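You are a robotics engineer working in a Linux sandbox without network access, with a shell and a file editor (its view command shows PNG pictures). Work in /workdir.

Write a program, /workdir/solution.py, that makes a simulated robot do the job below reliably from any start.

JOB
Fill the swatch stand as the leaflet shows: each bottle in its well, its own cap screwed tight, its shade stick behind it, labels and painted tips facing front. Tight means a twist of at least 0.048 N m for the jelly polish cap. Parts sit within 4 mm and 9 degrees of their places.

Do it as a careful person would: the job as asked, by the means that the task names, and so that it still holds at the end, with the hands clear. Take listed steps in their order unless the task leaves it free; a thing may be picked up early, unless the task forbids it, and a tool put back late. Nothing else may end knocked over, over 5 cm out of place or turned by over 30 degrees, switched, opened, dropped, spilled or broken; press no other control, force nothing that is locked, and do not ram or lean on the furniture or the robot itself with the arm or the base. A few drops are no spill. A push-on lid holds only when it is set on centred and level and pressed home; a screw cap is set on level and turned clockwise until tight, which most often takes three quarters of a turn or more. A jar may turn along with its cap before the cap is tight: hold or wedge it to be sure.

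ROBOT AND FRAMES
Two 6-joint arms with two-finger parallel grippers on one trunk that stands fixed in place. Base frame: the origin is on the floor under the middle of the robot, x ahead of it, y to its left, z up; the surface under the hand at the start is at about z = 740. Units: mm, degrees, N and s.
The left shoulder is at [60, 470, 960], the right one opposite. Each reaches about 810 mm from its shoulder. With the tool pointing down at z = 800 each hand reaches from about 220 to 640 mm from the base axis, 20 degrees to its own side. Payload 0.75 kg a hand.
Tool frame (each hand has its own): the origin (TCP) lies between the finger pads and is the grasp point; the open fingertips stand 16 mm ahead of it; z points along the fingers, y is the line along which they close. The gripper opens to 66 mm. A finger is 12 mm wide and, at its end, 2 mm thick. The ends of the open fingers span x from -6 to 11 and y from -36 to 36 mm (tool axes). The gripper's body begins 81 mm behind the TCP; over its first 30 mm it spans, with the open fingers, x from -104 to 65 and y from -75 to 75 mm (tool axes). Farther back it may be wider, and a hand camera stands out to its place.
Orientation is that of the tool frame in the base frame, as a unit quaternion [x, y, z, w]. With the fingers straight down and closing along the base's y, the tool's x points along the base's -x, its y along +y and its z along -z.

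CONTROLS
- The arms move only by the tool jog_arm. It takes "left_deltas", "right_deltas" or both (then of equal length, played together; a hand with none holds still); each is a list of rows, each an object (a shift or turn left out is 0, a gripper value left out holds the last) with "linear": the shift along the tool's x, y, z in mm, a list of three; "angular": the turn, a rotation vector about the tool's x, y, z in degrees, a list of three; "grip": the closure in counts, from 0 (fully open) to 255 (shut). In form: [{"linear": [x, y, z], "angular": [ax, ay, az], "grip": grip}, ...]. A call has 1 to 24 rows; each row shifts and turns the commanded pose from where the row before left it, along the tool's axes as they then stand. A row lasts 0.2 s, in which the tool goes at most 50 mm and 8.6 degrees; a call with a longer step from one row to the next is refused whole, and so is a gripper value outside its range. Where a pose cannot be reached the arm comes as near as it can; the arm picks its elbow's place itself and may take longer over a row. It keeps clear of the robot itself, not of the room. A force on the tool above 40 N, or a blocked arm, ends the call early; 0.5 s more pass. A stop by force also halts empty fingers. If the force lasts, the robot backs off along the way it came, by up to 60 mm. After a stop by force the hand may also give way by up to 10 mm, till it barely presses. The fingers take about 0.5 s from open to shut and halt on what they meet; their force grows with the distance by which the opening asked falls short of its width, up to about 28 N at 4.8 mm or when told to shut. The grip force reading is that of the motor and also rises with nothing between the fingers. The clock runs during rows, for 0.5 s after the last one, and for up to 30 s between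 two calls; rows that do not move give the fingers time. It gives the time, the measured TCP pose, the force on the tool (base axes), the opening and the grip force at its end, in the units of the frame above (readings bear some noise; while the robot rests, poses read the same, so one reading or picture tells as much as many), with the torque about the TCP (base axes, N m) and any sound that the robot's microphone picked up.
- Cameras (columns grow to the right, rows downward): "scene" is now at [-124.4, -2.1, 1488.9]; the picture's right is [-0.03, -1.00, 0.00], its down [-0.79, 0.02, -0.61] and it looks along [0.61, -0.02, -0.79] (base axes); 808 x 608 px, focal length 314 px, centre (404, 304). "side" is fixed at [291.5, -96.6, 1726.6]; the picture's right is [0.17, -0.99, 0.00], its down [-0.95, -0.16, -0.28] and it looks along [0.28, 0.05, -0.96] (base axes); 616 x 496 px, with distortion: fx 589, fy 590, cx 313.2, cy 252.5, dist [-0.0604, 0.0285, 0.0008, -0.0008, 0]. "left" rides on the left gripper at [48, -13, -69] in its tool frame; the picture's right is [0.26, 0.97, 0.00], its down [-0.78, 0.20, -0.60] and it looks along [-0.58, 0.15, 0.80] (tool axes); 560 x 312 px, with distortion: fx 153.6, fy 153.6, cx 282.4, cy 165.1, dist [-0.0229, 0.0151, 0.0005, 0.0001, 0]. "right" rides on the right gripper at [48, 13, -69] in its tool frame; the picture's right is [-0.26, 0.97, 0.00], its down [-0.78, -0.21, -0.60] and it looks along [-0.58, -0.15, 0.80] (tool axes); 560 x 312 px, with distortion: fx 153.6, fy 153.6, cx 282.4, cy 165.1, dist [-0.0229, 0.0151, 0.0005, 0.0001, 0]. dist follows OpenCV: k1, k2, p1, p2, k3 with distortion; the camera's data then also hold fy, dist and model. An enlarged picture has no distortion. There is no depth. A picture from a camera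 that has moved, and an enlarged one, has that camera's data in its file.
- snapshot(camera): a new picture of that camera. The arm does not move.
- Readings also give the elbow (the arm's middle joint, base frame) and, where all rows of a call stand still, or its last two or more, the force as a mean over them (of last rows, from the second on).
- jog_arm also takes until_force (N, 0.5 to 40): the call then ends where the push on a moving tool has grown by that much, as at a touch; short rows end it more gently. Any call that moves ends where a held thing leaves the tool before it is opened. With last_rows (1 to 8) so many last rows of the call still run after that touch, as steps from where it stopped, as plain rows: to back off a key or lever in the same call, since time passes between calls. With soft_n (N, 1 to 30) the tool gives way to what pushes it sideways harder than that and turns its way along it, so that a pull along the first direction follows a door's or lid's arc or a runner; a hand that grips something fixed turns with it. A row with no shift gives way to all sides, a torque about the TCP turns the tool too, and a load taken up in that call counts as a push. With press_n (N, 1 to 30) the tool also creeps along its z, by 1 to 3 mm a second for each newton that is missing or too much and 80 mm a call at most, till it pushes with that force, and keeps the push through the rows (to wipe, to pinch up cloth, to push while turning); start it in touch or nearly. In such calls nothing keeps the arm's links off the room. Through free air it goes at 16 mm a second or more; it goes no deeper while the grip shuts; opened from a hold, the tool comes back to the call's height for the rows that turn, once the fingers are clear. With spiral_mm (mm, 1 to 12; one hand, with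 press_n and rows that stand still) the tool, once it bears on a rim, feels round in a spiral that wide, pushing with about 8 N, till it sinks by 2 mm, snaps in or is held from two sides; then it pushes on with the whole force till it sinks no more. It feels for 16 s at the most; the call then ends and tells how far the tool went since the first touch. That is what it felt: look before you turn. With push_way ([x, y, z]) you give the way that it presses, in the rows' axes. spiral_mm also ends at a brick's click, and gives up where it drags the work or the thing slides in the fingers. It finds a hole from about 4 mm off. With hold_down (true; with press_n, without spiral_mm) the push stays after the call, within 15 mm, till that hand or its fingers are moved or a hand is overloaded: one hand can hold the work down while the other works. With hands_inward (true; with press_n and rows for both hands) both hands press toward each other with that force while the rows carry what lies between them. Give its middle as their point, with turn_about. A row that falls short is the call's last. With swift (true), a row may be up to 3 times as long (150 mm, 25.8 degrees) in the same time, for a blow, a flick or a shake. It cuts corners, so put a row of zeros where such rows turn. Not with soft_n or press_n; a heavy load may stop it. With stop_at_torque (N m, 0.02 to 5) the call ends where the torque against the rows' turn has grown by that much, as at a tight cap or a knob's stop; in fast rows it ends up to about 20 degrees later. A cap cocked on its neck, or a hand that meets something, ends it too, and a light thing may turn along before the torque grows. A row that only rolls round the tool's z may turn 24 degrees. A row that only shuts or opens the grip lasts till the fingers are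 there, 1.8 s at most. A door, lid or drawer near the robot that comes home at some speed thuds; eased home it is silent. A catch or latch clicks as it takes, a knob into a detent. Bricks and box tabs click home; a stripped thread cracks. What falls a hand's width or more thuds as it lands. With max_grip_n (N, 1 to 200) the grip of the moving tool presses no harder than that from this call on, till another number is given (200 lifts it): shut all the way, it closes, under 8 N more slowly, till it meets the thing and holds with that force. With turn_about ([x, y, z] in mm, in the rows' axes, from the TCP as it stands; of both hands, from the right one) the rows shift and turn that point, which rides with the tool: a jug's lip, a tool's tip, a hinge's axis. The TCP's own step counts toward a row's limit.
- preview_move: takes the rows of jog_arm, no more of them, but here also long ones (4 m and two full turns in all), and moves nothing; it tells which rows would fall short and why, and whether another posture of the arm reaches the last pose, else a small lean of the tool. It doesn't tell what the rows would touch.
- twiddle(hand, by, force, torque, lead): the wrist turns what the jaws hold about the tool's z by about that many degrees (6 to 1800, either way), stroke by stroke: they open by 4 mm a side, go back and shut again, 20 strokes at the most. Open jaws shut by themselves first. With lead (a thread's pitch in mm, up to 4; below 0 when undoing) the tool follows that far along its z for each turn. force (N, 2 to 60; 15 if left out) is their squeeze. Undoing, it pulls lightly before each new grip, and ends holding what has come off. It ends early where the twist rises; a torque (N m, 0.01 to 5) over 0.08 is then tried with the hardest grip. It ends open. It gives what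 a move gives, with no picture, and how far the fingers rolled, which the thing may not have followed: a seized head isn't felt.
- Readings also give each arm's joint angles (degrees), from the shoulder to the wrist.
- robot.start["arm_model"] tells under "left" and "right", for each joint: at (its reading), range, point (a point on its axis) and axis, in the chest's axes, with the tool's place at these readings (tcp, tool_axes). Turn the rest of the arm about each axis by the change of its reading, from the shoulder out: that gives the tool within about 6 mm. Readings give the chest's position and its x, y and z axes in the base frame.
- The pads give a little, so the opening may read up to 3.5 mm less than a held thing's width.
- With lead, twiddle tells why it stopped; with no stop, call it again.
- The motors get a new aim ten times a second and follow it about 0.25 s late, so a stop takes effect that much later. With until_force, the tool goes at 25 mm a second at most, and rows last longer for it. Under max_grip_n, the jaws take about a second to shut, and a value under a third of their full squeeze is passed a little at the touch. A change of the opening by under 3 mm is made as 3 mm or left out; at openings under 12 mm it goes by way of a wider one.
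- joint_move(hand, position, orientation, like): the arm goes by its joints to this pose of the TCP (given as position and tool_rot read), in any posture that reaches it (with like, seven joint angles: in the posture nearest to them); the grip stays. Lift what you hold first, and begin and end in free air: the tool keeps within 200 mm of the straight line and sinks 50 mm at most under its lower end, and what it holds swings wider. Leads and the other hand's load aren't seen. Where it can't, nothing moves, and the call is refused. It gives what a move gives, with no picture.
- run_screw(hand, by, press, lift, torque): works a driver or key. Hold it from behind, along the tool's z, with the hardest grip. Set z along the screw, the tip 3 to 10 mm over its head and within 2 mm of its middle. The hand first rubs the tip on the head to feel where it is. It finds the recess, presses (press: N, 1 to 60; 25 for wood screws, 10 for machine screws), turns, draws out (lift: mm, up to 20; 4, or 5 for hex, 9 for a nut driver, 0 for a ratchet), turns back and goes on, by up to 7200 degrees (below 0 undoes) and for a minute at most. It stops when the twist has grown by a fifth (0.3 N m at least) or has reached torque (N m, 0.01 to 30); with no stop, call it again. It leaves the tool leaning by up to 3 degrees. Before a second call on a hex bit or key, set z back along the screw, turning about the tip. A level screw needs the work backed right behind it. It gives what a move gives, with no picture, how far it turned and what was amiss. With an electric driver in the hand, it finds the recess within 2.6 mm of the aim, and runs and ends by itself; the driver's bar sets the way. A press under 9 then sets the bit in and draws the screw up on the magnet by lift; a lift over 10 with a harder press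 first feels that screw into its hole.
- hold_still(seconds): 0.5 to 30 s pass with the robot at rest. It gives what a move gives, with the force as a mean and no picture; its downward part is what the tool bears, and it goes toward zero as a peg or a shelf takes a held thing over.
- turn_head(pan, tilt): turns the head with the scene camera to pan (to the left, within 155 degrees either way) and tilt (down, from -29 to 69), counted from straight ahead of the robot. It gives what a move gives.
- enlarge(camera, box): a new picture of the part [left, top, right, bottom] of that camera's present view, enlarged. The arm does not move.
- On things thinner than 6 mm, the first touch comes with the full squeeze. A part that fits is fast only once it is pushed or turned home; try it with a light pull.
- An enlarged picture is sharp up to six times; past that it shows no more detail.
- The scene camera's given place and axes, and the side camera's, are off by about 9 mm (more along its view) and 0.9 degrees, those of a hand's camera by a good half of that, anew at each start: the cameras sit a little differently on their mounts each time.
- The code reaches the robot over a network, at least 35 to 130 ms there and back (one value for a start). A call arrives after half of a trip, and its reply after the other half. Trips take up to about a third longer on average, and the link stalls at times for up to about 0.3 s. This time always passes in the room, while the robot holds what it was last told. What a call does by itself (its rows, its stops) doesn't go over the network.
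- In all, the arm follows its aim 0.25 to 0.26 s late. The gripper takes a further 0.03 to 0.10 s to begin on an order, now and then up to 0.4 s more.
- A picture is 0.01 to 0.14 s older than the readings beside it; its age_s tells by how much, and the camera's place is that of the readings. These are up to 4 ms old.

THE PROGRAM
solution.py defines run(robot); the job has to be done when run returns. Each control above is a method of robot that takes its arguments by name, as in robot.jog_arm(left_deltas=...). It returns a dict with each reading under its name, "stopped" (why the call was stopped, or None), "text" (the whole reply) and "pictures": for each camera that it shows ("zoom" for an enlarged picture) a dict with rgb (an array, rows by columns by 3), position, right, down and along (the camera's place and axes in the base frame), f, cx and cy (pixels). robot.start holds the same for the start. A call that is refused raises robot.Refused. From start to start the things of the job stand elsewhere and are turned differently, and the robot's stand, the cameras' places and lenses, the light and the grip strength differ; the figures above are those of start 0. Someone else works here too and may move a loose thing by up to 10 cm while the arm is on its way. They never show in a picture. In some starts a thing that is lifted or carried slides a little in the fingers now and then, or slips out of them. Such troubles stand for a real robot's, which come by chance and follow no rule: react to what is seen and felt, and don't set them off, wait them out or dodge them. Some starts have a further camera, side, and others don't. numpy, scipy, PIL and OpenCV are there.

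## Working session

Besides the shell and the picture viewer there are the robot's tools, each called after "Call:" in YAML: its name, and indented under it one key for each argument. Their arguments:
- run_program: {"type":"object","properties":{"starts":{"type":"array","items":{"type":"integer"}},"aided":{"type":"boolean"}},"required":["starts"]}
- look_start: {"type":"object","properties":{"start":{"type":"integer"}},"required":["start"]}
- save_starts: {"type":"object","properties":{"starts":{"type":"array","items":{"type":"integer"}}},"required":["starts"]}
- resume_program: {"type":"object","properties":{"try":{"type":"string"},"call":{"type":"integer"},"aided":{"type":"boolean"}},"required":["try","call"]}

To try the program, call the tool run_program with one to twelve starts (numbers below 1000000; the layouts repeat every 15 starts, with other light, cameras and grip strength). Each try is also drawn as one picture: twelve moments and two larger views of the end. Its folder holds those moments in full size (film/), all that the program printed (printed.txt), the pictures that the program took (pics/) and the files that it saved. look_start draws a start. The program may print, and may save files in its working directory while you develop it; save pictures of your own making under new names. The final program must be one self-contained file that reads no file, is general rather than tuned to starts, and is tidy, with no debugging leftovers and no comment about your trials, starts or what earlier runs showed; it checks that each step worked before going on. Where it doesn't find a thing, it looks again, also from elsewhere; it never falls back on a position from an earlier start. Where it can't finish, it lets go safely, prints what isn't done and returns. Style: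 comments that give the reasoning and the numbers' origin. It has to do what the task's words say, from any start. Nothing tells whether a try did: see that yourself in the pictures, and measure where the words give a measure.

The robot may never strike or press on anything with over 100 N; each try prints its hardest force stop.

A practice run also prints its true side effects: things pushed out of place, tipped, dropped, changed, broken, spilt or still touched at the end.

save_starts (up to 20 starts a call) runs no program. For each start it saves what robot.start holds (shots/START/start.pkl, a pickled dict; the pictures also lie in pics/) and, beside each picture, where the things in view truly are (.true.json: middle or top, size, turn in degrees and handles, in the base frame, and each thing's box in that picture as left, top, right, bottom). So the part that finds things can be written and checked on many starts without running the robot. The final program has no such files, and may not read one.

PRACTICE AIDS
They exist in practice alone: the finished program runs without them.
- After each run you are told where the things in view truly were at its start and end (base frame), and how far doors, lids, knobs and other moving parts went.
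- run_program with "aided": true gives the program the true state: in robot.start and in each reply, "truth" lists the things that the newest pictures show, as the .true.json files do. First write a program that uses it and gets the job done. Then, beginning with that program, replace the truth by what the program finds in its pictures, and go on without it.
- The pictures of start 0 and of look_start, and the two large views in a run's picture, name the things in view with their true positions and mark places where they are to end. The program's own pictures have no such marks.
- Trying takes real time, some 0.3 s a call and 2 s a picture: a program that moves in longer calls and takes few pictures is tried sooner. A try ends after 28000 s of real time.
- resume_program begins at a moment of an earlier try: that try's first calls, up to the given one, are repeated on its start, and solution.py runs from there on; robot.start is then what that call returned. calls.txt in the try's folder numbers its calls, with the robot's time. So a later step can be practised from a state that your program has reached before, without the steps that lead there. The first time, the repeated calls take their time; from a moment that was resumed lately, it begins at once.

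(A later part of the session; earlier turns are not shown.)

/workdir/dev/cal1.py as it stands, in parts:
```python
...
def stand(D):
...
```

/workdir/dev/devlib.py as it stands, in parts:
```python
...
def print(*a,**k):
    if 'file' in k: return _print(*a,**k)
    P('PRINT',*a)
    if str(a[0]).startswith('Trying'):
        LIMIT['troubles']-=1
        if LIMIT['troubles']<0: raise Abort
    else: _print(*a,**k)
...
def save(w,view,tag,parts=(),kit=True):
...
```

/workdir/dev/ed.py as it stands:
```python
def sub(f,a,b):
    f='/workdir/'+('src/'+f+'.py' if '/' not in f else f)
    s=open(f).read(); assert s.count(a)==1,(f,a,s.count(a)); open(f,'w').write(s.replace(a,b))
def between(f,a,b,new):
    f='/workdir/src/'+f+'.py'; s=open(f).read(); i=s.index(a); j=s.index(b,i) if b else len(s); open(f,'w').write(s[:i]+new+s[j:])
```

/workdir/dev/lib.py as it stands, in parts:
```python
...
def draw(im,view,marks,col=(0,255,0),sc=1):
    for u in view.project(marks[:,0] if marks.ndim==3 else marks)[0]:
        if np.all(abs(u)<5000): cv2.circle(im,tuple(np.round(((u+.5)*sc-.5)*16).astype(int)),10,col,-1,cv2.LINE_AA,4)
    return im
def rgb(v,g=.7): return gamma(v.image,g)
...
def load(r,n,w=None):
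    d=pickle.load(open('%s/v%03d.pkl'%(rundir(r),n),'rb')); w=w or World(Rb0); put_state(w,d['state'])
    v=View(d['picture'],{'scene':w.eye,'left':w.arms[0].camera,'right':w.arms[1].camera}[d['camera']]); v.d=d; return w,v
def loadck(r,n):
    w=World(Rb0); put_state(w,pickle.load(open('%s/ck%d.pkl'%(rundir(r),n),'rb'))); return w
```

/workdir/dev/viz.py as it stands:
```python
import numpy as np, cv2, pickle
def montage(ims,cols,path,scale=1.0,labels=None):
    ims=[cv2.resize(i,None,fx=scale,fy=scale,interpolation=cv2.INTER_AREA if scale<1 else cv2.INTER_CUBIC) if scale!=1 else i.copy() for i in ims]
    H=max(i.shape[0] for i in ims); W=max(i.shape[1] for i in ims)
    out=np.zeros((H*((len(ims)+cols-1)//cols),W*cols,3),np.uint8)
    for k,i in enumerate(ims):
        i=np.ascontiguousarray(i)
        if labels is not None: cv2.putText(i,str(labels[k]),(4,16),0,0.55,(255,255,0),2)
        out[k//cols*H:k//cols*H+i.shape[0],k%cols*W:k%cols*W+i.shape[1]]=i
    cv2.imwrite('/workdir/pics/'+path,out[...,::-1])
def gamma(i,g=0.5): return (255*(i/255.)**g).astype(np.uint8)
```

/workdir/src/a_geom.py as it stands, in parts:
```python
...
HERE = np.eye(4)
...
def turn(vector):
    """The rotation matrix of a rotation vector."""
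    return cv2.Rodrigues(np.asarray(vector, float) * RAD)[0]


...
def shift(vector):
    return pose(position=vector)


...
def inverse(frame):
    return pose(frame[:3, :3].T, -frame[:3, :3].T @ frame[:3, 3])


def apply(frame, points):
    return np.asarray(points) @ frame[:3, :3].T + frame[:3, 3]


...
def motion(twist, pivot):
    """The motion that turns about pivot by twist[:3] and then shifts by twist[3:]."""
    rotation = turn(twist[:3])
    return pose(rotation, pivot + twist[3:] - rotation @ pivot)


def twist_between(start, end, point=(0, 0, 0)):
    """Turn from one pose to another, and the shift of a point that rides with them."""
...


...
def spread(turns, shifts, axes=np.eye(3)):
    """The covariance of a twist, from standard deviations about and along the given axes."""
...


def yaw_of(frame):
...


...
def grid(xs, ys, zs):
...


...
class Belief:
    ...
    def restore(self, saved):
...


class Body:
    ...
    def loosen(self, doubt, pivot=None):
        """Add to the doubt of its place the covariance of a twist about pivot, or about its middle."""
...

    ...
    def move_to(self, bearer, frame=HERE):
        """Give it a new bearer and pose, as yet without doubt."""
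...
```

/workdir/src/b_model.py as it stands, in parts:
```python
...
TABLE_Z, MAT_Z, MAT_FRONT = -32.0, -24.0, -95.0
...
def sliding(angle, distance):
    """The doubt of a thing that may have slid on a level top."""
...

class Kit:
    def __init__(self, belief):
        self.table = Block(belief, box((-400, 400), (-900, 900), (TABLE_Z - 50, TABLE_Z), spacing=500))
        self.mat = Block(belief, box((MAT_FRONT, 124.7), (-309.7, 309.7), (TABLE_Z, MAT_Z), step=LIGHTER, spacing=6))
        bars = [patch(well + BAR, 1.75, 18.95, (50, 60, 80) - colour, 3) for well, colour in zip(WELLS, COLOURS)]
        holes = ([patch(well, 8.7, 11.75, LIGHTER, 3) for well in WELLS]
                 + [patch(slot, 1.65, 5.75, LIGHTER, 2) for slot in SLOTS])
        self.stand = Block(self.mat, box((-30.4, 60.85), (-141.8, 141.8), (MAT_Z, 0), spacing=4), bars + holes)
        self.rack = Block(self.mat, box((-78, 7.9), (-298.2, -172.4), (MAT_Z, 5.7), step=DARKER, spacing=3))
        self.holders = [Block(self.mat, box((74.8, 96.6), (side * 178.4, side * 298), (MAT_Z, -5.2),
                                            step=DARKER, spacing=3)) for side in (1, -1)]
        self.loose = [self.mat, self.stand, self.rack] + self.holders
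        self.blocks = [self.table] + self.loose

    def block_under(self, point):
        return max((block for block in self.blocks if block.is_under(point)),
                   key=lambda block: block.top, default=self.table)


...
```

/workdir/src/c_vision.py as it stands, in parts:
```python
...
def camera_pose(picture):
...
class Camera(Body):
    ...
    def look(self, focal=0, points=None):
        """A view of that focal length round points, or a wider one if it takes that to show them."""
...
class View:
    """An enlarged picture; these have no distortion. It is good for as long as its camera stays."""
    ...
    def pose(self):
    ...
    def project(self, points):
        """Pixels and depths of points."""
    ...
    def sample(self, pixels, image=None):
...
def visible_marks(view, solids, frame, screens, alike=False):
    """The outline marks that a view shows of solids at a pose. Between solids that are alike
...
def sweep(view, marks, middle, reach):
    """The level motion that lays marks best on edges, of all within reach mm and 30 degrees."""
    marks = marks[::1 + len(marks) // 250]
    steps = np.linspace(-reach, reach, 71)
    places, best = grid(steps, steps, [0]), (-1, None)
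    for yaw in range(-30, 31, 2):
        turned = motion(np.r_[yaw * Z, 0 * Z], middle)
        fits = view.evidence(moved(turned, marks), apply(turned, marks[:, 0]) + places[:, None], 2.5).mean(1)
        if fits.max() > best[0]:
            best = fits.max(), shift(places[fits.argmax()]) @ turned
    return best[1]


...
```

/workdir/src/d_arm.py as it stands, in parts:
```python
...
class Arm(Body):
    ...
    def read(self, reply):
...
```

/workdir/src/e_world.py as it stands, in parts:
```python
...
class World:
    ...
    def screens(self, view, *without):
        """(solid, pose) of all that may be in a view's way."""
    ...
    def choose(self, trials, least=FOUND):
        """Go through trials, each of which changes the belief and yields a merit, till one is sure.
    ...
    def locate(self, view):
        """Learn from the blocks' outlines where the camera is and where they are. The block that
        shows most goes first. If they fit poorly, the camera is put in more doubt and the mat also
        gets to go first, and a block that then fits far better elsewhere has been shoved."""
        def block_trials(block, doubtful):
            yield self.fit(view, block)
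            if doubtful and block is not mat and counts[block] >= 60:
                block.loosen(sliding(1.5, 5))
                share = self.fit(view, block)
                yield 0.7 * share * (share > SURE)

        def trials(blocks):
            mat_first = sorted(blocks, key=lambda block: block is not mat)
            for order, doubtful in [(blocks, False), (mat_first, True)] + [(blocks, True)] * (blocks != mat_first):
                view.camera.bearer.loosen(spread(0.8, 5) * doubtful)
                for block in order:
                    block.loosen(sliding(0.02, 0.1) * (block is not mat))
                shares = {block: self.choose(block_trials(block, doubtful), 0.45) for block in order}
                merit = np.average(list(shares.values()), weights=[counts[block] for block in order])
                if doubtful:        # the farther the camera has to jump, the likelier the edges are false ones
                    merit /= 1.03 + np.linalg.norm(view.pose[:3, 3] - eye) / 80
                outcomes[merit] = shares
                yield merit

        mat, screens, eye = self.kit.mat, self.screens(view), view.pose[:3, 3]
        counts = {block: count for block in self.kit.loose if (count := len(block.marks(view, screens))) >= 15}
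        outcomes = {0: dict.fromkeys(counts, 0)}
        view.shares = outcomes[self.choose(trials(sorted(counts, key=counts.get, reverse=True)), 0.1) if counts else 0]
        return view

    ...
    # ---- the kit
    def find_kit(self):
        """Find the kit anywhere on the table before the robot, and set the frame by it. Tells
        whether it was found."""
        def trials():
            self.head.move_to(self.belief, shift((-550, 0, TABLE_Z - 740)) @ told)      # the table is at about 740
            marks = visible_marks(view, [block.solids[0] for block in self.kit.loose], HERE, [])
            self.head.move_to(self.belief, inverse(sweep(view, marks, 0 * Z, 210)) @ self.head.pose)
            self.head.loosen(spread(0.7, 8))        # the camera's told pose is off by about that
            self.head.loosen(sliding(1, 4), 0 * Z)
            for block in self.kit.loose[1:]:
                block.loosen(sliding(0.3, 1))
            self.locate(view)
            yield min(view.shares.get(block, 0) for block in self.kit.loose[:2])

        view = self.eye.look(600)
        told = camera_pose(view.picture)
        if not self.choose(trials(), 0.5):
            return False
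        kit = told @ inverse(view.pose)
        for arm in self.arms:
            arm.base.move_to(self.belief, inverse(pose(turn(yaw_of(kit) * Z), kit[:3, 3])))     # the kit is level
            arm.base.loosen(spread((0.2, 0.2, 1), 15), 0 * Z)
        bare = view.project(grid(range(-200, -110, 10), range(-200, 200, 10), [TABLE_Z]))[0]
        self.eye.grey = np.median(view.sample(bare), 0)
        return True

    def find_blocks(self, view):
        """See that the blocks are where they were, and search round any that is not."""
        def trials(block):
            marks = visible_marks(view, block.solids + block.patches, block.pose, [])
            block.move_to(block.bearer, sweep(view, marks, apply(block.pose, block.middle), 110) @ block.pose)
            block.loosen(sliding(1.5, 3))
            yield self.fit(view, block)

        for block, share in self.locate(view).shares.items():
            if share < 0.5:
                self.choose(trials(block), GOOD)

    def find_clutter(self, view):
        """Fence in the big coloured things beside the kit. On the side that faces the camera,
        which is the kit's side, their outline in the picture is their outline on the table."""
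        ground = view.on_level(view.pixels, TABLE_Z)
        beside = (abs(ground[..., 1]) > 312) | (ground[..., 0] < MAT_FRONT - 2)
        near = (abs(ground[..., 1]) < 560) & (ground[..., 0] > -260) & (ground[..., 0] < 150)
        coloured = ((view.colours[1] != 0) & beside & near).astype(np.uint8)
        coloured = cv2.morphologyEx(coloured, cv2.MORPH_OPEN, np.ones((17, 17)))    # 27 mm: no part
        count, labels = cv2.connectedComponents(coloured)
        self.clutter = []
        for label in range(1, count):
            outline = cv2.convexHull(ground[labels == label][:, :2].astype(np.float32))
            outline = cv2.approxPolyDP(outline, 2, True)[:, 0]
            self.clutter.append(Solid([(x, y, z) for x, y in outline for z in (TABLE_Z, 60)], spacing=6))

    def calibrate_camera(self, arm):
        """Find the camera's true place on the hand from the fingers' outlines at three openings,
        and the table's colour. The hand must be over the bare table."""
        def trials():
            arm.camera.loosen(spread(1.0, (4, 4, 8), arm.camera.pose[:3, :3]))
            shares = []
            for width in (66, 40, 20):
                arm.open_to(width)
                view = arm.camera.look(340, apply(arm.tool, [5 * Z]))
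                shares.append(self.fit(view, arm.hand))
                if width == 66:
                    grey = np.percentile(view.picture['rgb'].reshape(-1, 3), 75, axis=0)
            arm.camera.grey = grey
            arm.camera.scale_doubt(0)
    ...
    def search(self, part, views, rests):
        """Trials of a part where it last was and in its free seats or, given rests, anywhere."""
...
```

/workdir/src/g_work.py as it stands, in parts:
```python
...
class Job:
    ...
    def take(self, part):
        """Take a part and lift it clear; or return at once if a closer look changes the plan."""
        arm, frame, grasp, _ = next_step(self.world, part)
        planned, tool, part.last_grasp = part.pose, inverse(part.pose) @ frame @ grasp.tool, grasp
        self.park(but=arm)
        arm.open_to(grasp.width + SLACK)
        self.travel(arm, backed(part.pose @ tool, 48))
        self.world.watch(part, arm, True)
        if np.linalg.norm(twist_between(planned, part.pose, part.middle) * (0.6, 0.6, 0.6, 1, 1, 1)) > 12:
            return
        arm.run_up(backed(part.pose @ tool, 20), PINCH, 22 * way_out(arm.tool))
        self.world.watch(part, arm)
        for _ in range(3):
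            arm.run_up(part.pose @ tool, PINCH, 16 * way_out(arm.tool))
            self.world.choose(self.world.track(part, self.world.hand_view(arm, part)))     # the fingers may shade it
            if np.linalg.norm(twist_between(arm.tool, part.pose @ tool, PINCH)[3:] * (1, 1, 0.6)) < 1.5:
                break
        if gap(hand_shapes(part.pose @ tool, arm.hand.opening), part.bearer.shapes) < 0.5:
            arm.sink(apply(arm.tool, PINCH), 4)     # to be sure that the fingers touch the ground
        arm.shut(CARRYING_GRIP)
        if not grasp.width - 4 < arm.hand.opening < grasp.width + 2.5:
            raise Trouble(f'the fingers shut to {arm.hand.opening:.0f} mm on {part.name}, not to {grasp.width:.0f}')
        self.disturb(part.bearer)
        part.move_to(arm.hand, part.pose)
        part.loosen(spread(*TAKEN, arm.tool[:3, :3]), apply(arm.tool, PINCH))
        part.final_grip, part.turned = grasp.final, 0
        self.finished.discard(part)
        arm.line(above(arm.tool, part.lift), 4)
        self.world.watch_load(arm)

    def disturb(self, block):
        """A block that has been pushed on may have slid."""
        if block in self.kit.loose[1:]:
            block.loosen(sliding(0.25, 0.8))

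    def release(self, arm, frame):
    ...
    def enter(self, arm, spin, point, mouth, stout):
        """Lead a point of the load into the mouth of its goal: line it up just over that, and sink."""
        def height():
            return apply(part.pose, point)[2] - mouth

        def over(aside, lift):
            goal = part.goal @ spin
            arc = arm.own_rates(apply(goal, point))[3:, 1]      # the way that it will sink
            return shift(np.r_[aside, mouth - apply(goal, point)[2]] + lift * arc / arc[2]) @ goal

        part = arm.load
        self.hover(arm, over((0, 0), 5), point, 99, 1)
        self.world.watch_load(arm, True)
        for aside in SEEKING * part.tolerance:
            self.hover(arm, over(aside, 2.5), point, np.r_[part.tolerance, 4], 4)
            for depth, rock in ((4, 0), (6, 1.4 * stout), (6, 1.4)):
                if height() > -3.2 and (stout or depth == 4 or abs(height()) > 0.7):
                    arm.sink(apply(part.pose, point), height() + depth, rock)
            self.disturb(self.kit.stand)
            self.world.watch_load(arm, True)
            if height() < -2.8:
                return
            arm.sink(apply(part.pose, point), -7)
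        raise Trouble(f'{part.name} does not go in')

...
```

View /workdir/runs/045_start17/film.png

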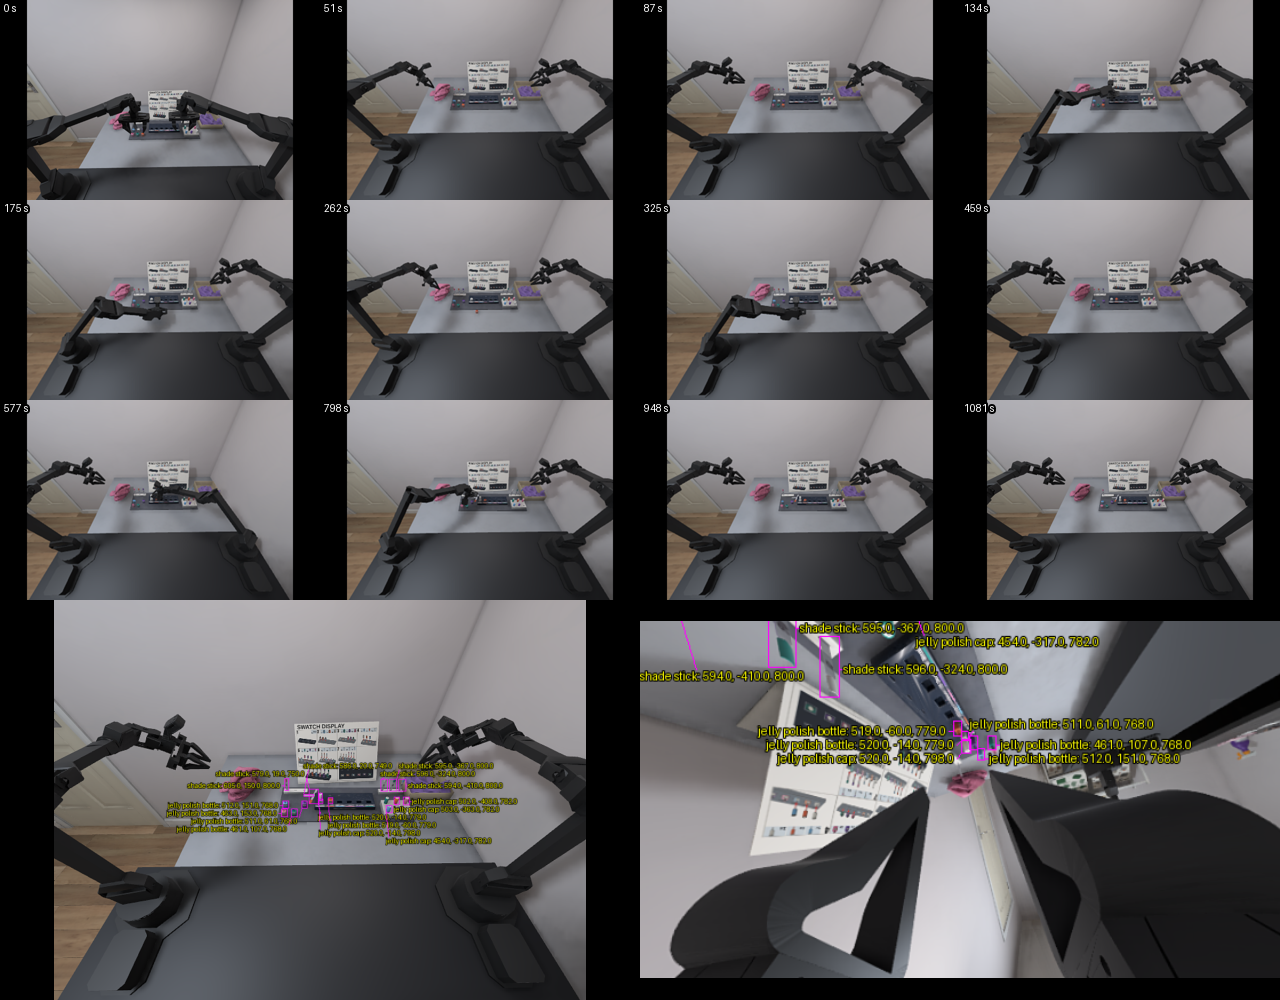

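```bash
cd /workdir; for d in runs/04[01]_*; do grep '^FIND' $d/out.txt | tail -1 | sed 's/.*blocks//' | tr -s ' '; done; grep -E "^FIND #(273|281)" runs/045_start17/out.txt | tr -s ' '| cut -c1-500; awk '/^TAKE stick 02 Coral  #281/{p=1} /^RECOVER #299/{p=0} p' runs/045_start17/out.txt | tr -s ' ' | cut -c1-200; echo; grep -E "^(TAKE|PUT|TIGHTEN|PRINT|END|SET|HUNT|ABORT|Traceback|SHOVE|FIND|   !!)" runs/045_start2/out.txt | sed -E 's/ real [0-9]+ cpu [0-9]+//; s/(FIND #[0-9]+) \[[^]]*\].* blocks/\1 blocks/' | tr -s ' ' | cut -c1-120 | head -24
```

```text
 [0. 0. 0.] [-2.5 0.3 -0.7] [-0.2 -0.1 0.1] [ 0.5 -0.2 0.1] [-0.1 -0.2 0. ]
 [0. 0. 0.] [-3.8 0.7 -1.4] [-0.1 -0. 0. ] [ 0.4 -0.2 0.1] [ 0.5 0.1 -0.1]
 [0. 0. 0.] [-1.2 0.2 -0.3] [-0.2 -0.1 0.1] [ 0.4 -0.2 0.1] [ 0.3 0. -0.1]
 [0. 0. 0.] [-1.6 0.4 -0.4] [-0.2 -0.1 0. ] [ 0.3 -0.1 0.1] [ 0.2 -0.1 -0.1]
 [0. 0. 0.] [-1.4 -0.2 -0.3] [-1.2 -0.2 0.2] [ 0.2 -0.6 0.1] [-0.6 -0.1 0. ]
 [0. 0. 0.] [ 0.3 -0.2 -0.6] [-0.1 -0.1 0.1] [ 0.7 -0.1 0.2] [ 0. -0.1 -0. ]
 [0. 0. 0.] [-1.2 0. -0.4] [-0.3 0.1 0.1] [ 0.4 -0.1 0.1] [-0.3 -0.1 0.1]
 [0. 0. 0.] [-1.5 -0.3 -0.4] [-0.3 -0.1 0.1] [ 0.6 -0.3 0.2] [-0.3 -0.2 0.1]
 [0. 0. 0.] [-1.3 -0.1 -0.6] [-0.1 -0.8 0.1] [ 0.4 -0.2 0.1] [ 0. -0.6 0. ]
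 [0. 0. 0.] [-0.4 -0.5 -0.4] [-0.1 -0.1 0.1] [ 0.2 -0.1 0.1] [ 0.4 0. -0.1]
 [0. 0. 0.] [-1.6 1.1 0.4] [-0.1 -0.1 0.1] [ 0.9 -0.2 0.2] [ 0.4 -0.1 -0.1]
 [0. 0. 0.] [-0. 0.4 0. ] [-0.4 -0.1 0.1] [ 0.4 -0.3 0.1] [ 0.1 -0.1 -0. ]
 [0. 0. 0.] [-2.1 0.1 -0.2] [-0.1 -0.2 0.1] [ 0.4 -0.2 0.1] [ 0.4 -0.2 -0.1]
 [0. 0. 0.] [-1.7 0.7 0.4] [-0.4 -0.2 0.1] [ 0.5 -0.3 0.1] [-0.3 -0.4 0. ]
 [0. 0. 0.] [-1. 0.1 -0.4] [-0.5 0.1 0.1] [ 0.8 -0.2 0.2] [-0. -0.1 0. ]
 [0. 0. 0.] [-1.1 -0.5 -0.3] [-0.4 0. 0.1] [ 0.5 -0.1 0.2] [ 0.2 0. -0.1]
FIND #273 [98, 99, 100] b1:20 b2:20 b3:10[-11 280 -24 0 0 0] b4:10[-61 280 -24 0 0 0] b5:9[-11 190 -24 0 0 1] b6:9[-61 235 -24 0 0 1] c1:19 c2:10 c3:10 c4:10 c5:9 c6:9 s1:8 s2:4[ 101 247 -31 98 21 0 -100] s3:8 s4:9 s5:6[108 201 -31 98 19 0 100] s6:8 blocks [0. 0. 0.] [-1.1 0.1 0.3] [-0.2 0. 0. ] [ 0.3 43.4 0.1] [-0.3 -0.2 0. ]
FIND #281 [101, 102, 103, 104, 105, 106, 107, 108] s2:8 blocks [0. 0. 0.] [-1.1 0.1 0.3] [-0.1 0.1 -0. ] [ 0.1 43.2 0.1] [-0.3 -0.2 0. ]
TAKE stick 02 Coral #281 clock 633 real 866 cpu 201 stand [-1.1 0.1 0.3]
 plan left tilt 53 res 15 elbow 84 [ 84. 238. -22. -3. 0. -0.] cpu 0.0
 see 109 #285 9..5. 0.7 0.86 d [ 0.1 0. -0.1 -0.2 0. 0.3] at [ 83.8 238.1 -21.3 -2.5 0.1 -0.2] 
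 nudge (-0.4 0.3 1)
 see 110 #287 9..5. 0.4 0.89 d [ 0.1 -0. -0.2 -0.1 -0. 0.1] at [ 83.7 238.1 -21.2 -2.5 0.1 -0.4] 
 nudge (-1.0 -0.4 -0)
 glance 111 7..4. 0.2
 shut 9.40 22.00
 held 112 #292 9..5. 0.4 0.90 d [ 0.1 0.3 0.1 0.2 -0.6 -0.1] at [ 84.5 237.7 8.8 -2.6 0.3 -0.2] 
PUT stick 02 Coral #292 clock 671 real 895 cpu 204 stand [-1.1 0.1 0.3]
 plan left tilt 50 res 17 elbow 44 [ 43. 69. -18. 0. 0. 0.] final cpu 0.0
 held 113 114 #295 6..0. 7.1 90.5. 16.4 0.27/0.46/0.47/0.92/0.00/0.00/0.58/0.60/0.46/0.37/0.16/0.23/0.07/0.67/0.81/0.81 d [ 1.2 -8.2 -0.3 16.7 1.9 6.2] at [ 90. 121.3 25.3 -7.9 -3.6 4.7] 
 nudge (37.1 49.1 17)
 held 115 116 #298 7..0. 4.4 90.5. 16.2 0.48/0.21/0.08/0.92/0.00/0.00/0.59/0.60/0.50/0.36/0.20/0.43/0.08/0.53/0.59/0.67 d [ 1.3 -8.9 -1.5 13.9 -0.1 5. ] at [ 95.2 117.3 26.6 -10. -2.2 3.6] 
 !! 299 jog_arm stopped in row 19 (left hand): the held thing left the tool; the commanded pose is now the measured one [] [49.8, 69.5, 0.0, 18.0, -25.4, 74.5, 52.9] [-8.4, 2.6, 0.0, 100.5, 47.8, 79.0
 ENTERED 4
PRINT Trying again, since the left arm was stopped in row 19 (left hand): the held thing left the tool; the commanded pose is now the measured one.
RECOVER #299 clock 692 real 996 cpu 212 stand [-1.1 0.1 0.3]
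LOOK_ROUND #303 clock 698 real 1002 cpu 212 stand [-1.1 0.1 0.3]
FIND #310 [117, 118, 119] b1:6[18 69 0 0 0 90] b2:5[-12 23 0 0 0 1] b3:9[-11 235 -24 0 0 -3] b4:10[-61 235 -24 0 0 -1] b5:5[ -40 141 8 99 13 0 -100] b6:9[-62 189 -24 0 0 1] c1:4[ 43 131 8 1 -100 0 -10
FIND #318 [120, 121, 122, 123, 124, 125, 126, 127] b2:5[-13 24 0 0 0 -1] b5:5[ -39 141 8 99 12 0 -100] s5:4[ -14 56 2 8 100 0 -100] c1:3[ 42 129 8 -5 -100 0 -100] blocks [0. 0. 0.] [-1.1 0.1 0.3] [ 0.
TAKE stick 02 Coral #318 clock 707 real 1180 cpu 331 stand [-1.1 0.1 0.3]
 plan left tilt 29 res 27 elbow 62 [ 85. 87. 1. -95. 31. 1. 100.] cpu 0.0
 see 128 #322 96.5. 17.3 0.17/0.34/0.63/0.46/0.47/0.16/0.60/0.49/0.47/0.15/0.64/0.41/0.43/0.36/0.51 d [ 48.7 172.6 0. -149.8 6.8 0.5] at [ -64.6 93.4 1.4 97.2 -23.5 -0. -100. ] 
TAKE stick 02 Coral #322 clock 798 real 1214 cpu 336 stand [-1.2 0.2 0.3]
PRINT Trying again, since there is no way to bring stick 02 Coral to its place.
RECOVER #322 clock 798 real 1215 cpu 336 stand [-1.2 0.2 0.3]
LOOK_ROUND #326 clock 808 real 1222 cpu 336 stand [-1.2 0.2 0.3]
FIND #333 [129, 130, 131] b1:6[18 69 0 0 0 90] b2:5[-13 24 0 0 0 -1] b3:10[-11 234 -24 0 0 -2] b4:9[-61 235 -24 0 0 0] b5:5[ -40 141 8 99 12 0 -100] b6:9[-62 189 -24 0 0 1] c1:4[ 43 131 8 -5 -100 -1 -
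FIND #341 [132, 133, 134, 135, 136, 137, 138, 139] b2:5[-11 25 0 0 1 -4] b5:4[ -40 141 8 99 12 0 -100] s5:5[ 99 -517 -30 0 -100 0 100] c1:3[ 45 130 8 0 -100 0 -100] blocks [0. 0. 0.] [-1.2 0.3 0.3] [ 
TAKE stick 02 Coral #341 clock 816 real 1385 cpu 450 stand [-1.2 0.3 0.3]
 plan left tilt 30 res 26 elbow 63 [ 84. 86. 1. -95. 32. 0. 100.] cpu 0.0
 see 140 #345 96.5. 16.7 0.13/0.27/0.61/0.31/0.42/0.45/0.61/0.29/0.42/0.45/0.60/0.41/0.40/0.39/0.53 d [ 53.4 171.7 -0. -148.2 11.4 0.1] at [ -63.8 97.6 1.4 96.1 -27.6 -0. -100. ] 
TAKE stick 02 Coral #345 clock 895 real 1418 cpu 455 stand [-1.2 0.4 0.3]
PRINT Trying again, since there is no way to bring stick 02 Coral to its place.
RECOVER #345 clock 895 real 1418 cpu 455 stand [-1.2 0.4 0.3]
LOOK_ROUND #349 clock 905 real 1427 cpu 455 stand [-1.2 0.4 0.3]
FIND #356 [141, 142, 143] b1:5 b2:10 b3:9[-12 279 -24 0 0 -3] b4:9[-61 280 -24 0 0 -1] b5:9[-11 190 -24 0 0 3] b6:9[-62 234 -24 0 0 1] c1:8 c2:5[ -17 -231 14 88 -47 0 -100] c3:4[ -43 -199 -16 89 -45 0
FIND #364 [144, 145, 146, 147, 148, 149, 150, 151] c2:4[ -10 -281 40 0 0 -100 0] c3:3[ -61 -234 40 0 -1 -100 -1] c6:9 s3:9 s4:8 s5:6[ -10 233 -23 0 -100 0 -100] s6:8 b1:10[22 71 0 0 0 92] s1:8 blocks 
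TAKE stick 02 Coral #364 clock 914 real 1583 cpu 565 stand [-1.1 0.2 0.3]
PRINT Trying again, since there is no way to bring stick 02 Coral to its place.
RECOVER #364 clock 914 real 1583 cpu 565 stand [-1.1 0.2 0.3]
LOOK_ROUND #366 clock 983 real 1607 cpu 565 stand [-1.1 0.2 0.3]
FIND #370 [152, 153, 154] b1:10 b2:20 b3:9[-12 279 -24 0 0 -2] b4:9[-61 279 -24 0 0 -1] b5:9[-11 190 -24 0 0 3] b6:9[-62 234 -24 0 0 2] c1:18 c2:5[ -17 -232 14 88 -47 0 -100] c3:4[ -43 -199 -16 89 -45
FIND #378 [155, 156, 157, 158, 159, 160, 161, 162] c2:4[ -10 -281 40 0 0 -100 0] c3:3[ -61 -234 40 0 -1 -100 -1] c6:9 s3:9 s4:8 s5:6[ -10 233 -23 0 -100 0 -100] s6:8 s1:8 blocks [0. 0. 0.] [-1.1 0.1 0
LOOK_ROUND #378 clock 983 real 1724 cpu 651 stand [-1.1 0.1 0.3]
FIND #382 [163, 164, 165] b1:20 b2:20 b3:10[-12 279 -24 0 0 -2] b4:9[-61 279 -24 0 0 -1] b5:9[-11 189 -24 0 0 3] b6:9[-62 234 -24 0 0 2] c1:18 c2:5[ -17 -232 14 88 -47 0 -100] c3:4[ -43 -199 -16 89 -4
FIND #390 [166, 167, 168, 169, 170, 171, 172, 173] c2:4[ -10 -282 40 0 0 -100 0] c3:3[ -60 -234 40 0 -1 -100 -1] c6:9 s4:8 s5:6[ -10 233 -23 0 -100 0 -100] s6:8 s1:8 blocks [0. 0. 0.] [-1.1 0. 0.3] [ 
PRINT Not done: bottle 03 Ice, bottle 04 Blush, bottle 05 Dusk, bottle 06 Reef, cap 02 Coral, cap 03 Ice, cap 04 Blush, cap 05 Dusk, cap 06 Reef, stick 01 Snow, stick 02 Coral, stick 03 Ice, stick 04 
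END #390 clock 983 real 1891 cpu 759 pics 191

FIND #8 blocks [0. 0. 0.] [-0.5 0. 0. ] [ 0.3 -0.1 -0.1] [-0.3 0.1 -0. ] [-0.4 -0.3 0. ]
SHOVE -90 -30 40
TAKE bottle 01 Snow #44 clock 90 stand [0.1 0.1 0. ]
TAKE bottle 01 Snow #49 clock 102 stand [ 0.1 0.1 -0. ]
PRINT Trying again, since bottle 01 Snow is not where it was thought to be.
FIND #63 blocks [0. 0. 0.] [-0.4 0. 0. ] [ 0. -0.2 -0. ] [-0.5 0.2 -0.1] [-0.2 -0.2 0. ]
TAKE bottle 01 Snow #63 clock 136 stand [-0.4 0. 0. ]
PUT bottle 01 Snow #73 clock 159 stand [-0.5 -0. 0. ]
TAKE bottle 02 Coral #90 clock 186 stand [-0.2 0.5 0. ]
SHOVE 0 46 0
PUT bottle 02 Coral #101 clock 205 stand [-0.3 46.9 -0. ]
 !! 187 jog_arm stopped in row 2 (left hand): the force on the tool passed its limit at 40 N (the readings are from afte
PRINT Trying again, since the left arm was stopped in row 2 (left hand): the force on the tool passed its limit at 40 N 
FIND #199 blocks [0. 0. 0.] [ 0. 45. -0.1] [ 0.1 -0.1 -0. ] [ 1.1 -0.3 0.3] [-0.3 -0.2 0. ]
FIND #207 blocks [0. 0. 0.] [ 0. 45.1 -0. ] [ 0.1 -0. -0. ] [ 0.8 -0.2 0.2] [-0.4 -0.3 0.1]
PUT bottle 02 Coral #207 clock 428 stand [ 0. 45.1 -0. ]
TAKE bottle 02 Coral #224 clock 481 stand [ 0.2 45.2 -0.1]
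PUT bottle 02 Coral #233 clock 496 stand [ 0.3 45.2 -0.1]
PRINT Trying again, since bottle 02 Coral does not go in.
FIND #341 blocks [0. 0. 0.] [ 1.3 44. -0.4] [ 0.1 -0. -0. ] [ 1.3 -0.4 0.3] [-0.3 -0.3 0. ]
FIND #349 blocks [0. 0. 0.] [ 1.2 44. -0.4] [ 0.1 0. -0.1] [ 1. -0.4 0.3] [-0.4 -0.4 0.1]
PUT bottle 02 Coral #349 clock 746 stand [ 1.2 44. -0.4]
TAKE bottle 02 Coral #366 clock 796 stand [ 1.4 44.1 -0.4]
PUT bottle 02 Coral #375 clock 810 stand [ 1.5 44.1 -0.4]
```

```bash
cd /workdir; ls runs/041_start300008/pics | head -12; ls runs/041_start300008/pics | tail -8; cat runs/041_start300008/pics/$(ls runs/041_start300008/pics | grep json | head -6 | tail -1) | cut -c1-600; grep -n "loose" src/*.py dev/devlib.py | grep -v loosen\( | cut -c1-170; grep -n "kit.loose" src/*.py | cut -c1-170
```

```text
000_left.json
000_left.png
000_right.json
000_right.png
000_scene.json
000_scene.png
000_side.json
000_side.png
005_zoom.json
005_zoom.png
006_zoom.json
006_zoom.png
966_zoom.json
966_zoom.png
974_zoom.json
974_zoom.png
982_zoom.json
982_zoom.png
993_zoom.json
993_zoom.png
{"position": [-119.7, 0.2, 1495.2], "right": [0.0016, -1.0, 0.0], "down": [-0.7439, -0.0012, -0.6683], "along": [0.6683, 0.0011, -0.7439], "f": 599.7, "cx": 405.0, "cy": 305.0, "age_s": 0.025}
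src/b_model.py:35:    """A box that bears things, with patches on its top. All but the table lie loose."""
src/b_model.py:60:        self.loose = [self.mat, self.stand, self.rack] + self.holders
src/b_model.py:61:        self.blocks = [self.table] + self.loose
src/e_world.py:114:        counts = {block: count for block in self.kit.loose if (count := len(block.marks(view, screens))) >= 15}
src/e_world.py:133:            marks = visible_marks(view, [block.solids[0] for block in self.kit.loose], HERE, [])
src/e_world.py:137:            for block in self.kit.loose[1:]:
src/e_world.py:140:            yield min(view.shares.get(block, 0) for block in self.kit.loose[:2])
src/e_world.py:346:        """Find the blocks and all loose parts with the head's camera; the arms must be parked.
src/g_work.py:132:        if block in self.kit.loose[1:]:
dev/devlib.py:29:        for b in w.kit.loose: draw(im,view,b.marks(view,sc)[::2,0],(255,255,0))
dev/devlib.py:86:def shares(w,v): return ''.join('%d'%min(9,v.shares[b]*10) if b in v.shares else '.' for b in w.kit.loose)
dev/devlib.py:107:    P('FIND','#%d'%R[0].calls,[save(w,v,'scene',w.parts) for v in views if not hasattr(v,'saved') and not setattr(v,'saved',1)],' '.join('%s%s:%s'%(p.na
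src/e_world.py:114:        counts = {block: count for block in self.kit.loose if (count := len(block.marks(view, screens))) >= 15}
src/e_world.py:133:            marks = visible_marks(view, [block.solids[0] for block in self.kit.loose], HERE, [])
src/e_world.py:137:            for block in self.kit.loose[1:]:
src/e_world.py:140:            yield min(view.shares.get(block, 0) for block in self.kit.loose[:2])
src/g_work.py:132:        if block in self.kit.loose[1:]:
```

```bash
cd /workdir/dev; cat > /tmp/e.py <<'E'
from ed import *
sub('b_model','"""A box that bears things, with patches on its top. All but the table lie loose."""','"""A box that bears things, with patches on its top."""')
sub('b_model','''class Kit:
    def __init__''','''class Kit:
    """The stand lies loose on a mat, to which the caps' rack and the sticks' holders are fixed."""

    def __init__''')
sub('b_model','''        self.loose = [self.mat, self.stand, self.rack] + self.holders
        self.blocks = [self.table] + self.loose
''','''        self.landmarks = [self.mat, self.stand, self.rack] + self.holders
        self.blocks = [self.table] + self.landmarks
''')
sub('e_world','''        gets to go first, and a block that then fits far better elsewhere has been shoved."""''','''        gets to go first; and if the stand then fits far better elsewhere, it has been shoved."""''')
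sub('e_world','if doubtful and block is not mat and counts[block] >= 60:','if doubtful and block is self.kit.stand and counts[block] >= 60:')
sub('e_world','for block in self.kit.loose if (count','for block in self.kit.landmarks if (count')
between('e_world','    def find_kit(self)','    def find_clutter',r'''    def kit_merit(self, view):
        """Locate a view of the whole kit, and tell how sure it is that mat and stand are as thought."""
        shares = self.locate(view).shares
        return min(shares.get(block, 0) for block in (self.kit.mat, self.kit.stand))

    def sweep_mat(self, view, reach):
        """The motion that takes the mat, with what is fixed to it, to where a view shows it."""
        solids = [block.solids[0] for block in self.kit.landmarks if block is not self.kit.stand]
        return sweep(view, solids, self.kit.mat, reach)

    def find_kit(self):
        """Find the kit anywhere on the table before the robot, and set the frame by it. Tells
        whether it was found."""
        def trials():
            self.head.move_to(self.belief, shift((-550, 0, TABLE_Z - 740)) @ told)      # the table is at about 740
            self.head.move_to(self.belief, inverse(sweep(view, self.kit.mat, self.kit.mat_solids, 210)) @ self.head.pose)
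            self.head.loosen(spread(0.7, 8))        # the camera's told pose is off by about that
            self.head.loosen(sliding(1, 4), 0 * Z)
            for block in self.kit.landmarks[1:]:
                block.loosen(sliding(0.3, 1))
            yield self.kit_merit(view)

        view = self.eye.look(600)
        told = camera_pose(view.picture)
        if not self.choose(trials(), 0.5):
            return False
        kit = told @ inverse(view.pose)
        for arm in self.arms:
            arm.base.move_to(self.belief, inverse(pose(turn(yaw_of(kit) * Z), kit[:3, 3])))     # the kit is level
            arm.base.loosen(spread((0.2, 0.2, 1), 15), 0 * Z)
        bare = view.project(grid(range(-200, -110, 10), range(-200, 200, 10), [TABLE_Z]))[0]
        self.eye.grey = np.median(view.sample(bare), 0)
        return True

''')
E
PYTHONPATH=. python /tmp/e.py; cd ..; grep -n "def find_clutter" -B45 src/e_world.py | head -5; sed -i 's/kit\.loose/kit.landmarks/g' dev/*.py
```

```text
117-        return view
118-
119-    def hand_view(self, arm, part=None):
120-        """Look with a hand's camera, at a part and what is below it if one is given."""
121-        if not part:
```

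```bash
cd /workdir/dev; cat > /tmp/e.py <<'E'
from ed import *
between('e_world','    def kit_merit(self','    def find_clutter',r'''    def find_blocks(self, view):
        """See that the stand and the mat are where they are thought to be, and give the merit of that.
        Unless it is sure they are searched for, since a well's pitch away much of them still fits."""
        def trials():
            for searched in ([], [stand], [mat, stand]):
                for block in searched:
                    marks = visible_marks(view, outlines[block], block.pose, [])
                    found = sweep(view, marks, apply(block.pose, block.middle), 110)
                    block.move_to(block.bearer, found @ block.pose)
                    block.loosen(sliding(1.5, 3))
                shares = self.locate(view).shares
                yield 0.97 ** len(searched) * min(shares.get(mat, 0), shares.get(stand, 0))

        mat, stand, *fixtures = self.kit.landmarks
        outlines = {mat: [block.solids[0] for block in [mat] + fixtures], stand: stand.solids + stand.patches}
        return self.choose(trials(), 0.5)

    def find_kit(self):
        """Find the kit anywhere on the table before the robot, and set the frame by it. Tells
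        whether it was found."""
        def trials():
            self.head.move_to(self.belief, shift((-550, 0, TABLE_Z - 740)) @ told)      # the table is at about 740
            marks = visible_marks(view, [block.solids[0] for block in self.kit.landmarks], HERE, [])
            self.head.move_to(self.belief, inverse(sweep(view, marks, 0 * Z, 210)) @ self.head.pose)
            self.head.loosen(spread(0.7, 8))        # the camera's told pose is off by about that
            self.head.loosen(sliding(1, 4), 0 * Z)
            for block in self.kit.landmarks[1:]:
                block.loosen(sliding(0.3, 1))
            yield self.find_blocks(view)

        view = self.eye.look(600)
        told = camera_pose(view.picture)
        if not self.choose(trials()):
            return False
        kit = told @ inverse(view.pose)
        for arm in self.arms:
            arm.base.move_to(self.belief, inverse(pose(turn(yaw_of(kit) * Z), kit[:3, 3])))     # the kit is level
            arm.base.loosen(spread((0.2, 0.2, 1), 15), 0 * Z)
        bare = view.project(grid(range(-200, -110, 10), range(-200, 200, 10), [TABLE_Z]))[0]
        self.eye.grey = np.median(view.sample(bare), 0)
        return True

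''')
sub('g_work','''    def disturb(self, block):
        """A block that has been pushed on may have slid."""
        if block in self.kit.loose[1:]:
            block.loosen(sliding(0.25, 0.8))
''','''    def disturb_stand(self):
        """Pushed on, the stand may have slid."""
        self.kit.stand.loosen(sliding(0.25, 0.8))
''')
sub('g_work','''        self.disturb(part.bearer)
''','''        if part.bearer is self.kit.stand:
            self.disturb_stand()
''')
sub('c_vision','''    places, best = grid(steps, steps, [0]), (-1, None)
    for yaw in range(-30, 31, 2):''','''    places, best = grid(steps, steps, [0]), (0, HERE)
    for yaw in range(-30, 31, 2) if len(marks) else ():''')
E
PYTHONPATH=. python /tmp/e.py; sed -i 's/self.disturb(self.kit.stand)/self.disturb_stand()/' ../src/g_work.py; grep -n "disturb\|kit.loose" ../src/*.py
cat > s13.py <<'E'
from lib import *
import json,re
from PIL import Image
cv2.setNumThreads(1)
# overview pictures with the belief shoved: does find_blocks bring it back?
rng=np.random.default_rng(int(sys.argv[1]))
for d in sorted(glob.glob('/workdir/runs/04[01]_*'))[int(sys.argv[1])::2]:
    run=d.split('/')[-1]
    ov=sorted([(int(f.split('/')[-1].split('_')[0]),f) for f in glob.glob(d+'/pics/*_zoom.json') if abs(json.load(open(f))['f']-600)<8 and json.load(open(f))['position'][2]>1400])
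    cks=sorted(int(re.search(r'ck(\d+)',f).group(1)) for f in glob.glob(d+'/ck*.pkl'))
    for n,f in (ov[1],ov[-1]):
        pic=json.load(open(f)); pic['rgb']=np.array(Image.open(f[:-4]+'png').convert('RGB'))
        if n<20: w=loadck(run,cks[0])
        else:
            k=[int(x) for x in re.findall(r'^FIND #\d+ \[(\d+)',open(d+'/out.txt').read(),re.M)]
            w,_=load(run,k[-1])
        v=View(pic,w.eye); s=w.belief.save(); kit=w.kit; T0=[b.pose for b in kit.landmarks[:2]]; out=''
        for sm,ss in ((None,None),(None,(0,46,0)),(None,'r'),((0,46,0),None),('r','r')):
            w.belief.restore(s)
            for b,x in ((kit.mat,sm),(kit.stand,ss)):
                if x is None: continue
                if x=='r': x=rng.uniform(-1,1,3)*((50,50,15) if b is kit.mat else (35,30,10))
                b.move_to(b.bearer,motion(np.r_[x[2]*Z,x[0],x[1],0],apply(b.pose,b.middle))@b.pose); b.loosen(sliding(.1,.3))
            t=time.time(); m=w.find_blocks(v)
            out+=' | %.2f %s %.0fs'%(m,' '.join('%.1f'%np.linalg.norm(twist_between(T,b.pose)*[3,3,3,1,1,1]) for T,b in zip(T0,kit.landmarks)),time.time()-t)
        print(run[-6:],n,out,flush=True)
E
export OMP_NUM_THREADS=1 OPENBLAS_NUM_THREADS=1; (timeout 560 python s13.py 0 > /tmp/a0.txt 2>&1 & timeout 560 python s13.py 1 > /tmp/a1.txt 2>&1; wait); cat /tmp/a0.txt /tmp/a1.txt
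```

```text
../src/g_work.py:123:            self.disturb_stand()
../src/g_work.py:131:    def disturb_stand(self):
../src/g_work.py:166:            self.disturb_stand()
../src/g_work.py:277:            self.disturb_stand()
rt1038 6  | 0.90 0.0 0.4 0s | 0.87 0.0 0.8 9s | 0.87 0.0 0.8 11s | 0.89 45.9 45.5 1s | 0.84 0.3 0.8 32s
rt1038 1352  | 0.75 0.0 0.1 31s | 0.62 0.0 22.0 29s | 0.63 0.0 21.8 26s | 0.71 45.9 45.6 22s | 0.60 0.5 21.9 26s
rt1048 6  | 0.94 0.0 0.5 0s | 0.92 0.0 0.9 8s | 0.92 0.0 0.9 7s | 0.95 45.9 45.5 1s | 0.90 0.1 0.9 21s
rt1048 1320  | 0.78 0.0 0.1 19s | 0.66 0.0 21.4 22s | 0.67 0.0 21.5 24s | 0.73 45.9 45.6 23s | 0.65 0.4 21.5 24s
300000 6  | 0.96 0.0 0.4 0s | 0.93 0.0 0.7 8s | 0.93 0.0 0.7 9s | 0.91 0.2 0.7 26s | 0.90 0.2 0.7 29s
300000 1382  | 0.72 0.0 0.3 24s | 0.67 0.0 21.8 26s | 0.66 0.0 21.9 22s | 0.75 45.9 45.7 20s | 0.65 1.3 21.8 23s
rt1047 6  | 0.95 0.0 0.5 0s | 0.94 0.0 0.9 10s | 0.94 0.0 0.9 11s | 0.92 45.9 45.5 1s | 0.91 0.2 0.9 34s
rt1047 1367  | 0.76 0.0 0.1 29s | 0.66 0.0 22.4 29s | 0.67 0.0 22.0 25s | 0.72 46.0 46.0 23s | 0.62 0.5 22.6 28s
rt1049 6  | 0.88 0.0 0.3 0s | 0.86 0.0 0.8 6s | 0.86 0.0 0.8 8s | 0.88 45.9 45.5 1s | 0.84 0.3 0.8 21s
rt1049 1350  | 0.69 0.0 0.1 20s | 0.57 0.0 21.6 22s | 0.58 0.0 21.7 27s | 0.66 45.9 45.6 21s | 0.58 40.8 27.1 23s
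300001 6  | 0.96 0.0 0.4 0s | 0.93 0.0 0.7 8s | 0.92 0.0 0.7 10s | 0.91 45.9 45.5 1s | 0.90 0.2 0.7 29s
300001 1341  | 0.76 0.0 0.2 26s | 0.67 0.0 21.4 25s | 0.66 0.0 21.4 25s | 0.73 45.9 45.6 21s | 0.64 0.5 21.4 22s
300004 6  | 0.96 0.0 0.3 0s | 0.94 0.0 0.6 7s | 0.93 0.0 0.6 9s | 0.96 45.9 45.5 1s | 0.91 0.1 0.7 26s
```

```bash
cd /workdir/dev; cat > /tmp/e.py <<'E'
from ed import *
sub('e_world','''        shows most goes first. If they fit poorly, the camera is put in more doubt and the mat also
        gets to go first; and if the stand then fits far better elsewhere, it has been shoved."""''','''        shows most goes first. If they fit poorly, a hand's camera is put in more doubt and the mat
        also gets to go first; and if the stand then fits far better elsewhere, it has been shoved."""''')
sub('e_world','''            for order, doubtful in [(blocks, False), (mat_first, True)] + [(blocks, True)] * (blocks != mat_first):
''','''            doubtful_ones = [(mat_first, True)] + [(blocks, True)] * (blocks != mat_first)
            for order, doubtful in [(blocks, False)] + doubtful_ones * (view.camera is not self.eye):
''')
sub('e_world','''            for searched in ([], [stand], [mat, stand]):
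                for block in searched:
                    marks = visible_marks(view, outlines[block], block.pose, [])
''','''            for searched in ([], [stand], [mat, stand]):
                stand.loosen(sliding(0.3, 1))
                for block in searched:
                    marks = visible_marks(view, outlines[block], block.pose, self.screens(view))
''')
sub('e_world','''            for block in self.kit.landmarks[1:]:
                block.loosen(sliding(0.3, 1))
''','''            for block in self.kit.landmarks[2:]:    # the fixtures' places are measured to about that
                block.loosen(sliding(0.3, 1))
''')
E
PYTHONPATH=. python /tmp/e.py; sed -i 's/\[int(sys.argv\[1\])::2\]:/[int(sys.argv[1])::4]:/' s13.py
export OMP_NUM_THREADS=1 OPENBLAS_NUM_THREADS=1; (timeout 560 python s13.py 0 > /tmp/a0.txt 2>&1 & timeout 560 python s13.py 1 > /tmp/a1.txt 2>&1; wait); cat /tmp/a0.txt /tmp/a1.txt
```

```text
rt1038 6  | 0.89 0.0 0.8 0s | 0.87 0.0 0.8 8s | 0.87 0.0 0.8 9s | 0.84 0.3 0.8 28s | 0.84 0.3 0.8 27s
rt1038 1352  | 0.76 0.0 0.6 27s | 0.62 0.0 21.9 26s | 0.63 0.0 21.8 32s | 0.66 46.0 21.6 30s | 0.60 0.5 21.9 25s
300000 6  | 0.96 0.0 0.7 0s | 0.93 0.0 0.7 9s | 0.93 0.0 0.7 11s | 0.90 0.2 0.7 27s | 0.90 0.2 0.7 27s
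300000 1382  | 0.75 0.0 1.5 28s | 0.67 0.0 21.8 28s | 0.67 0.0 21.9 27s | 0.70 46.2 21.7 23s | 0.65 1.3 21.8 21s
300005 6  | 0.90 0.0 0.8 0s | 0.87 0.0 0.9 7s | 0.88 0.0 0.9 7s | 0.85 0.1 0.9 18s | 0.85 0.1 0.9 20s
rt1047 6  | 0.97 0.0 0.9 0s | 0.94 0.0 0.9 9s | 0.94 0.0 0.9 9s | 0.91 0.2 0.9 27s | 0.91 0.2 0.9 26s
rt1047 1367  | 0.77 0.0 0.4 27s | 0.66 0.0 22.3 26s | 0.66 0.0 21.9 29s | 0.71 46.0 21.6 30s | 0.64 0.5 22.3 27s
300001 6  | 0.96 0.0 0.7 0s | 0.93 0.0 0.7 10s | 0.92 0.0 0.7 10s | 0.90 0.2 0.7 25s | 0.90 0.2 0.7 25s
300001 1341  | 0.76 0.0 0.5 29s | 0.67 0.0 21.4 29s | 0.67 0.0 21.4 27s | 0.68 46.0 21.0 23s | 0.65 0.5 21.3 24s
300006 6  | 0.97 0.0 0.8 0s | 0.94 0.0 0.8 6s | 0.94 0.0 0.8 6s | 0.91 0.2 0.8 18s | 0.91 0.2 0.8 21s
```

```bash
cd /workdir/dev; cat > s14.py <<'E'
from lib import *
import json,re
from PIL import Image
d='/workdir/runs/041_start300001'; run=d.split('/')[-1]; f=d+'/pics/1341_zoom.json'
pic=json.load(open(f)); pic['rgb']=np.array(Image.open(f[:-4]+'png').convert('RGB'))
k=[int(x) for x in re.findall(r'^FIND #\d+ \[(\d+)',open(d+'/out.txt').read(),re.M)]
w,_=load(run,k[-1]); v=View(pic,w.eye); b=w.kit.stand; ims=[]
for sh in (0,46):
    T=b.pose; b.move_to(b.bearer,shift(sh*Y)@b.pose); m=w.find_blocks(v); print(m,twist_between(T,b.pose),v.shares.values())
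    im=cv2.resize(rgb(v),None,fx=4,fy=4,interpolation=cv2.INTER_CUBIC); mk=b.marks(v,w.screens(v)); draw(im,v,mk,sc=4)
    c=(v.project(T[:3,3])[0]*4).astype(int); ims.append(im[c[1]-220:c[1]+140,c[0]-500:c[0]+500])
Image.fromarray(np.vstack(ims)).save('/workdir/pics/a.png')
E
python s14.py
```

```text
0.7601713062098501 [ 0.    0.   -0.06 -0.42  0.11  0.  ] dict_values([0.6857749469214437, 0.9803921568627451, 0.968944099378882, 0.9259259259259259, 0.8981481481481481])
0.6652016985138004 [  0.     0.    -0.04  -0.42 -21.5    0.  ] dict_values([0.6836518046709129, 0.9803921568627451, 0.968944099378882, 0.9259259259259259, 0.8981481481481481])
```

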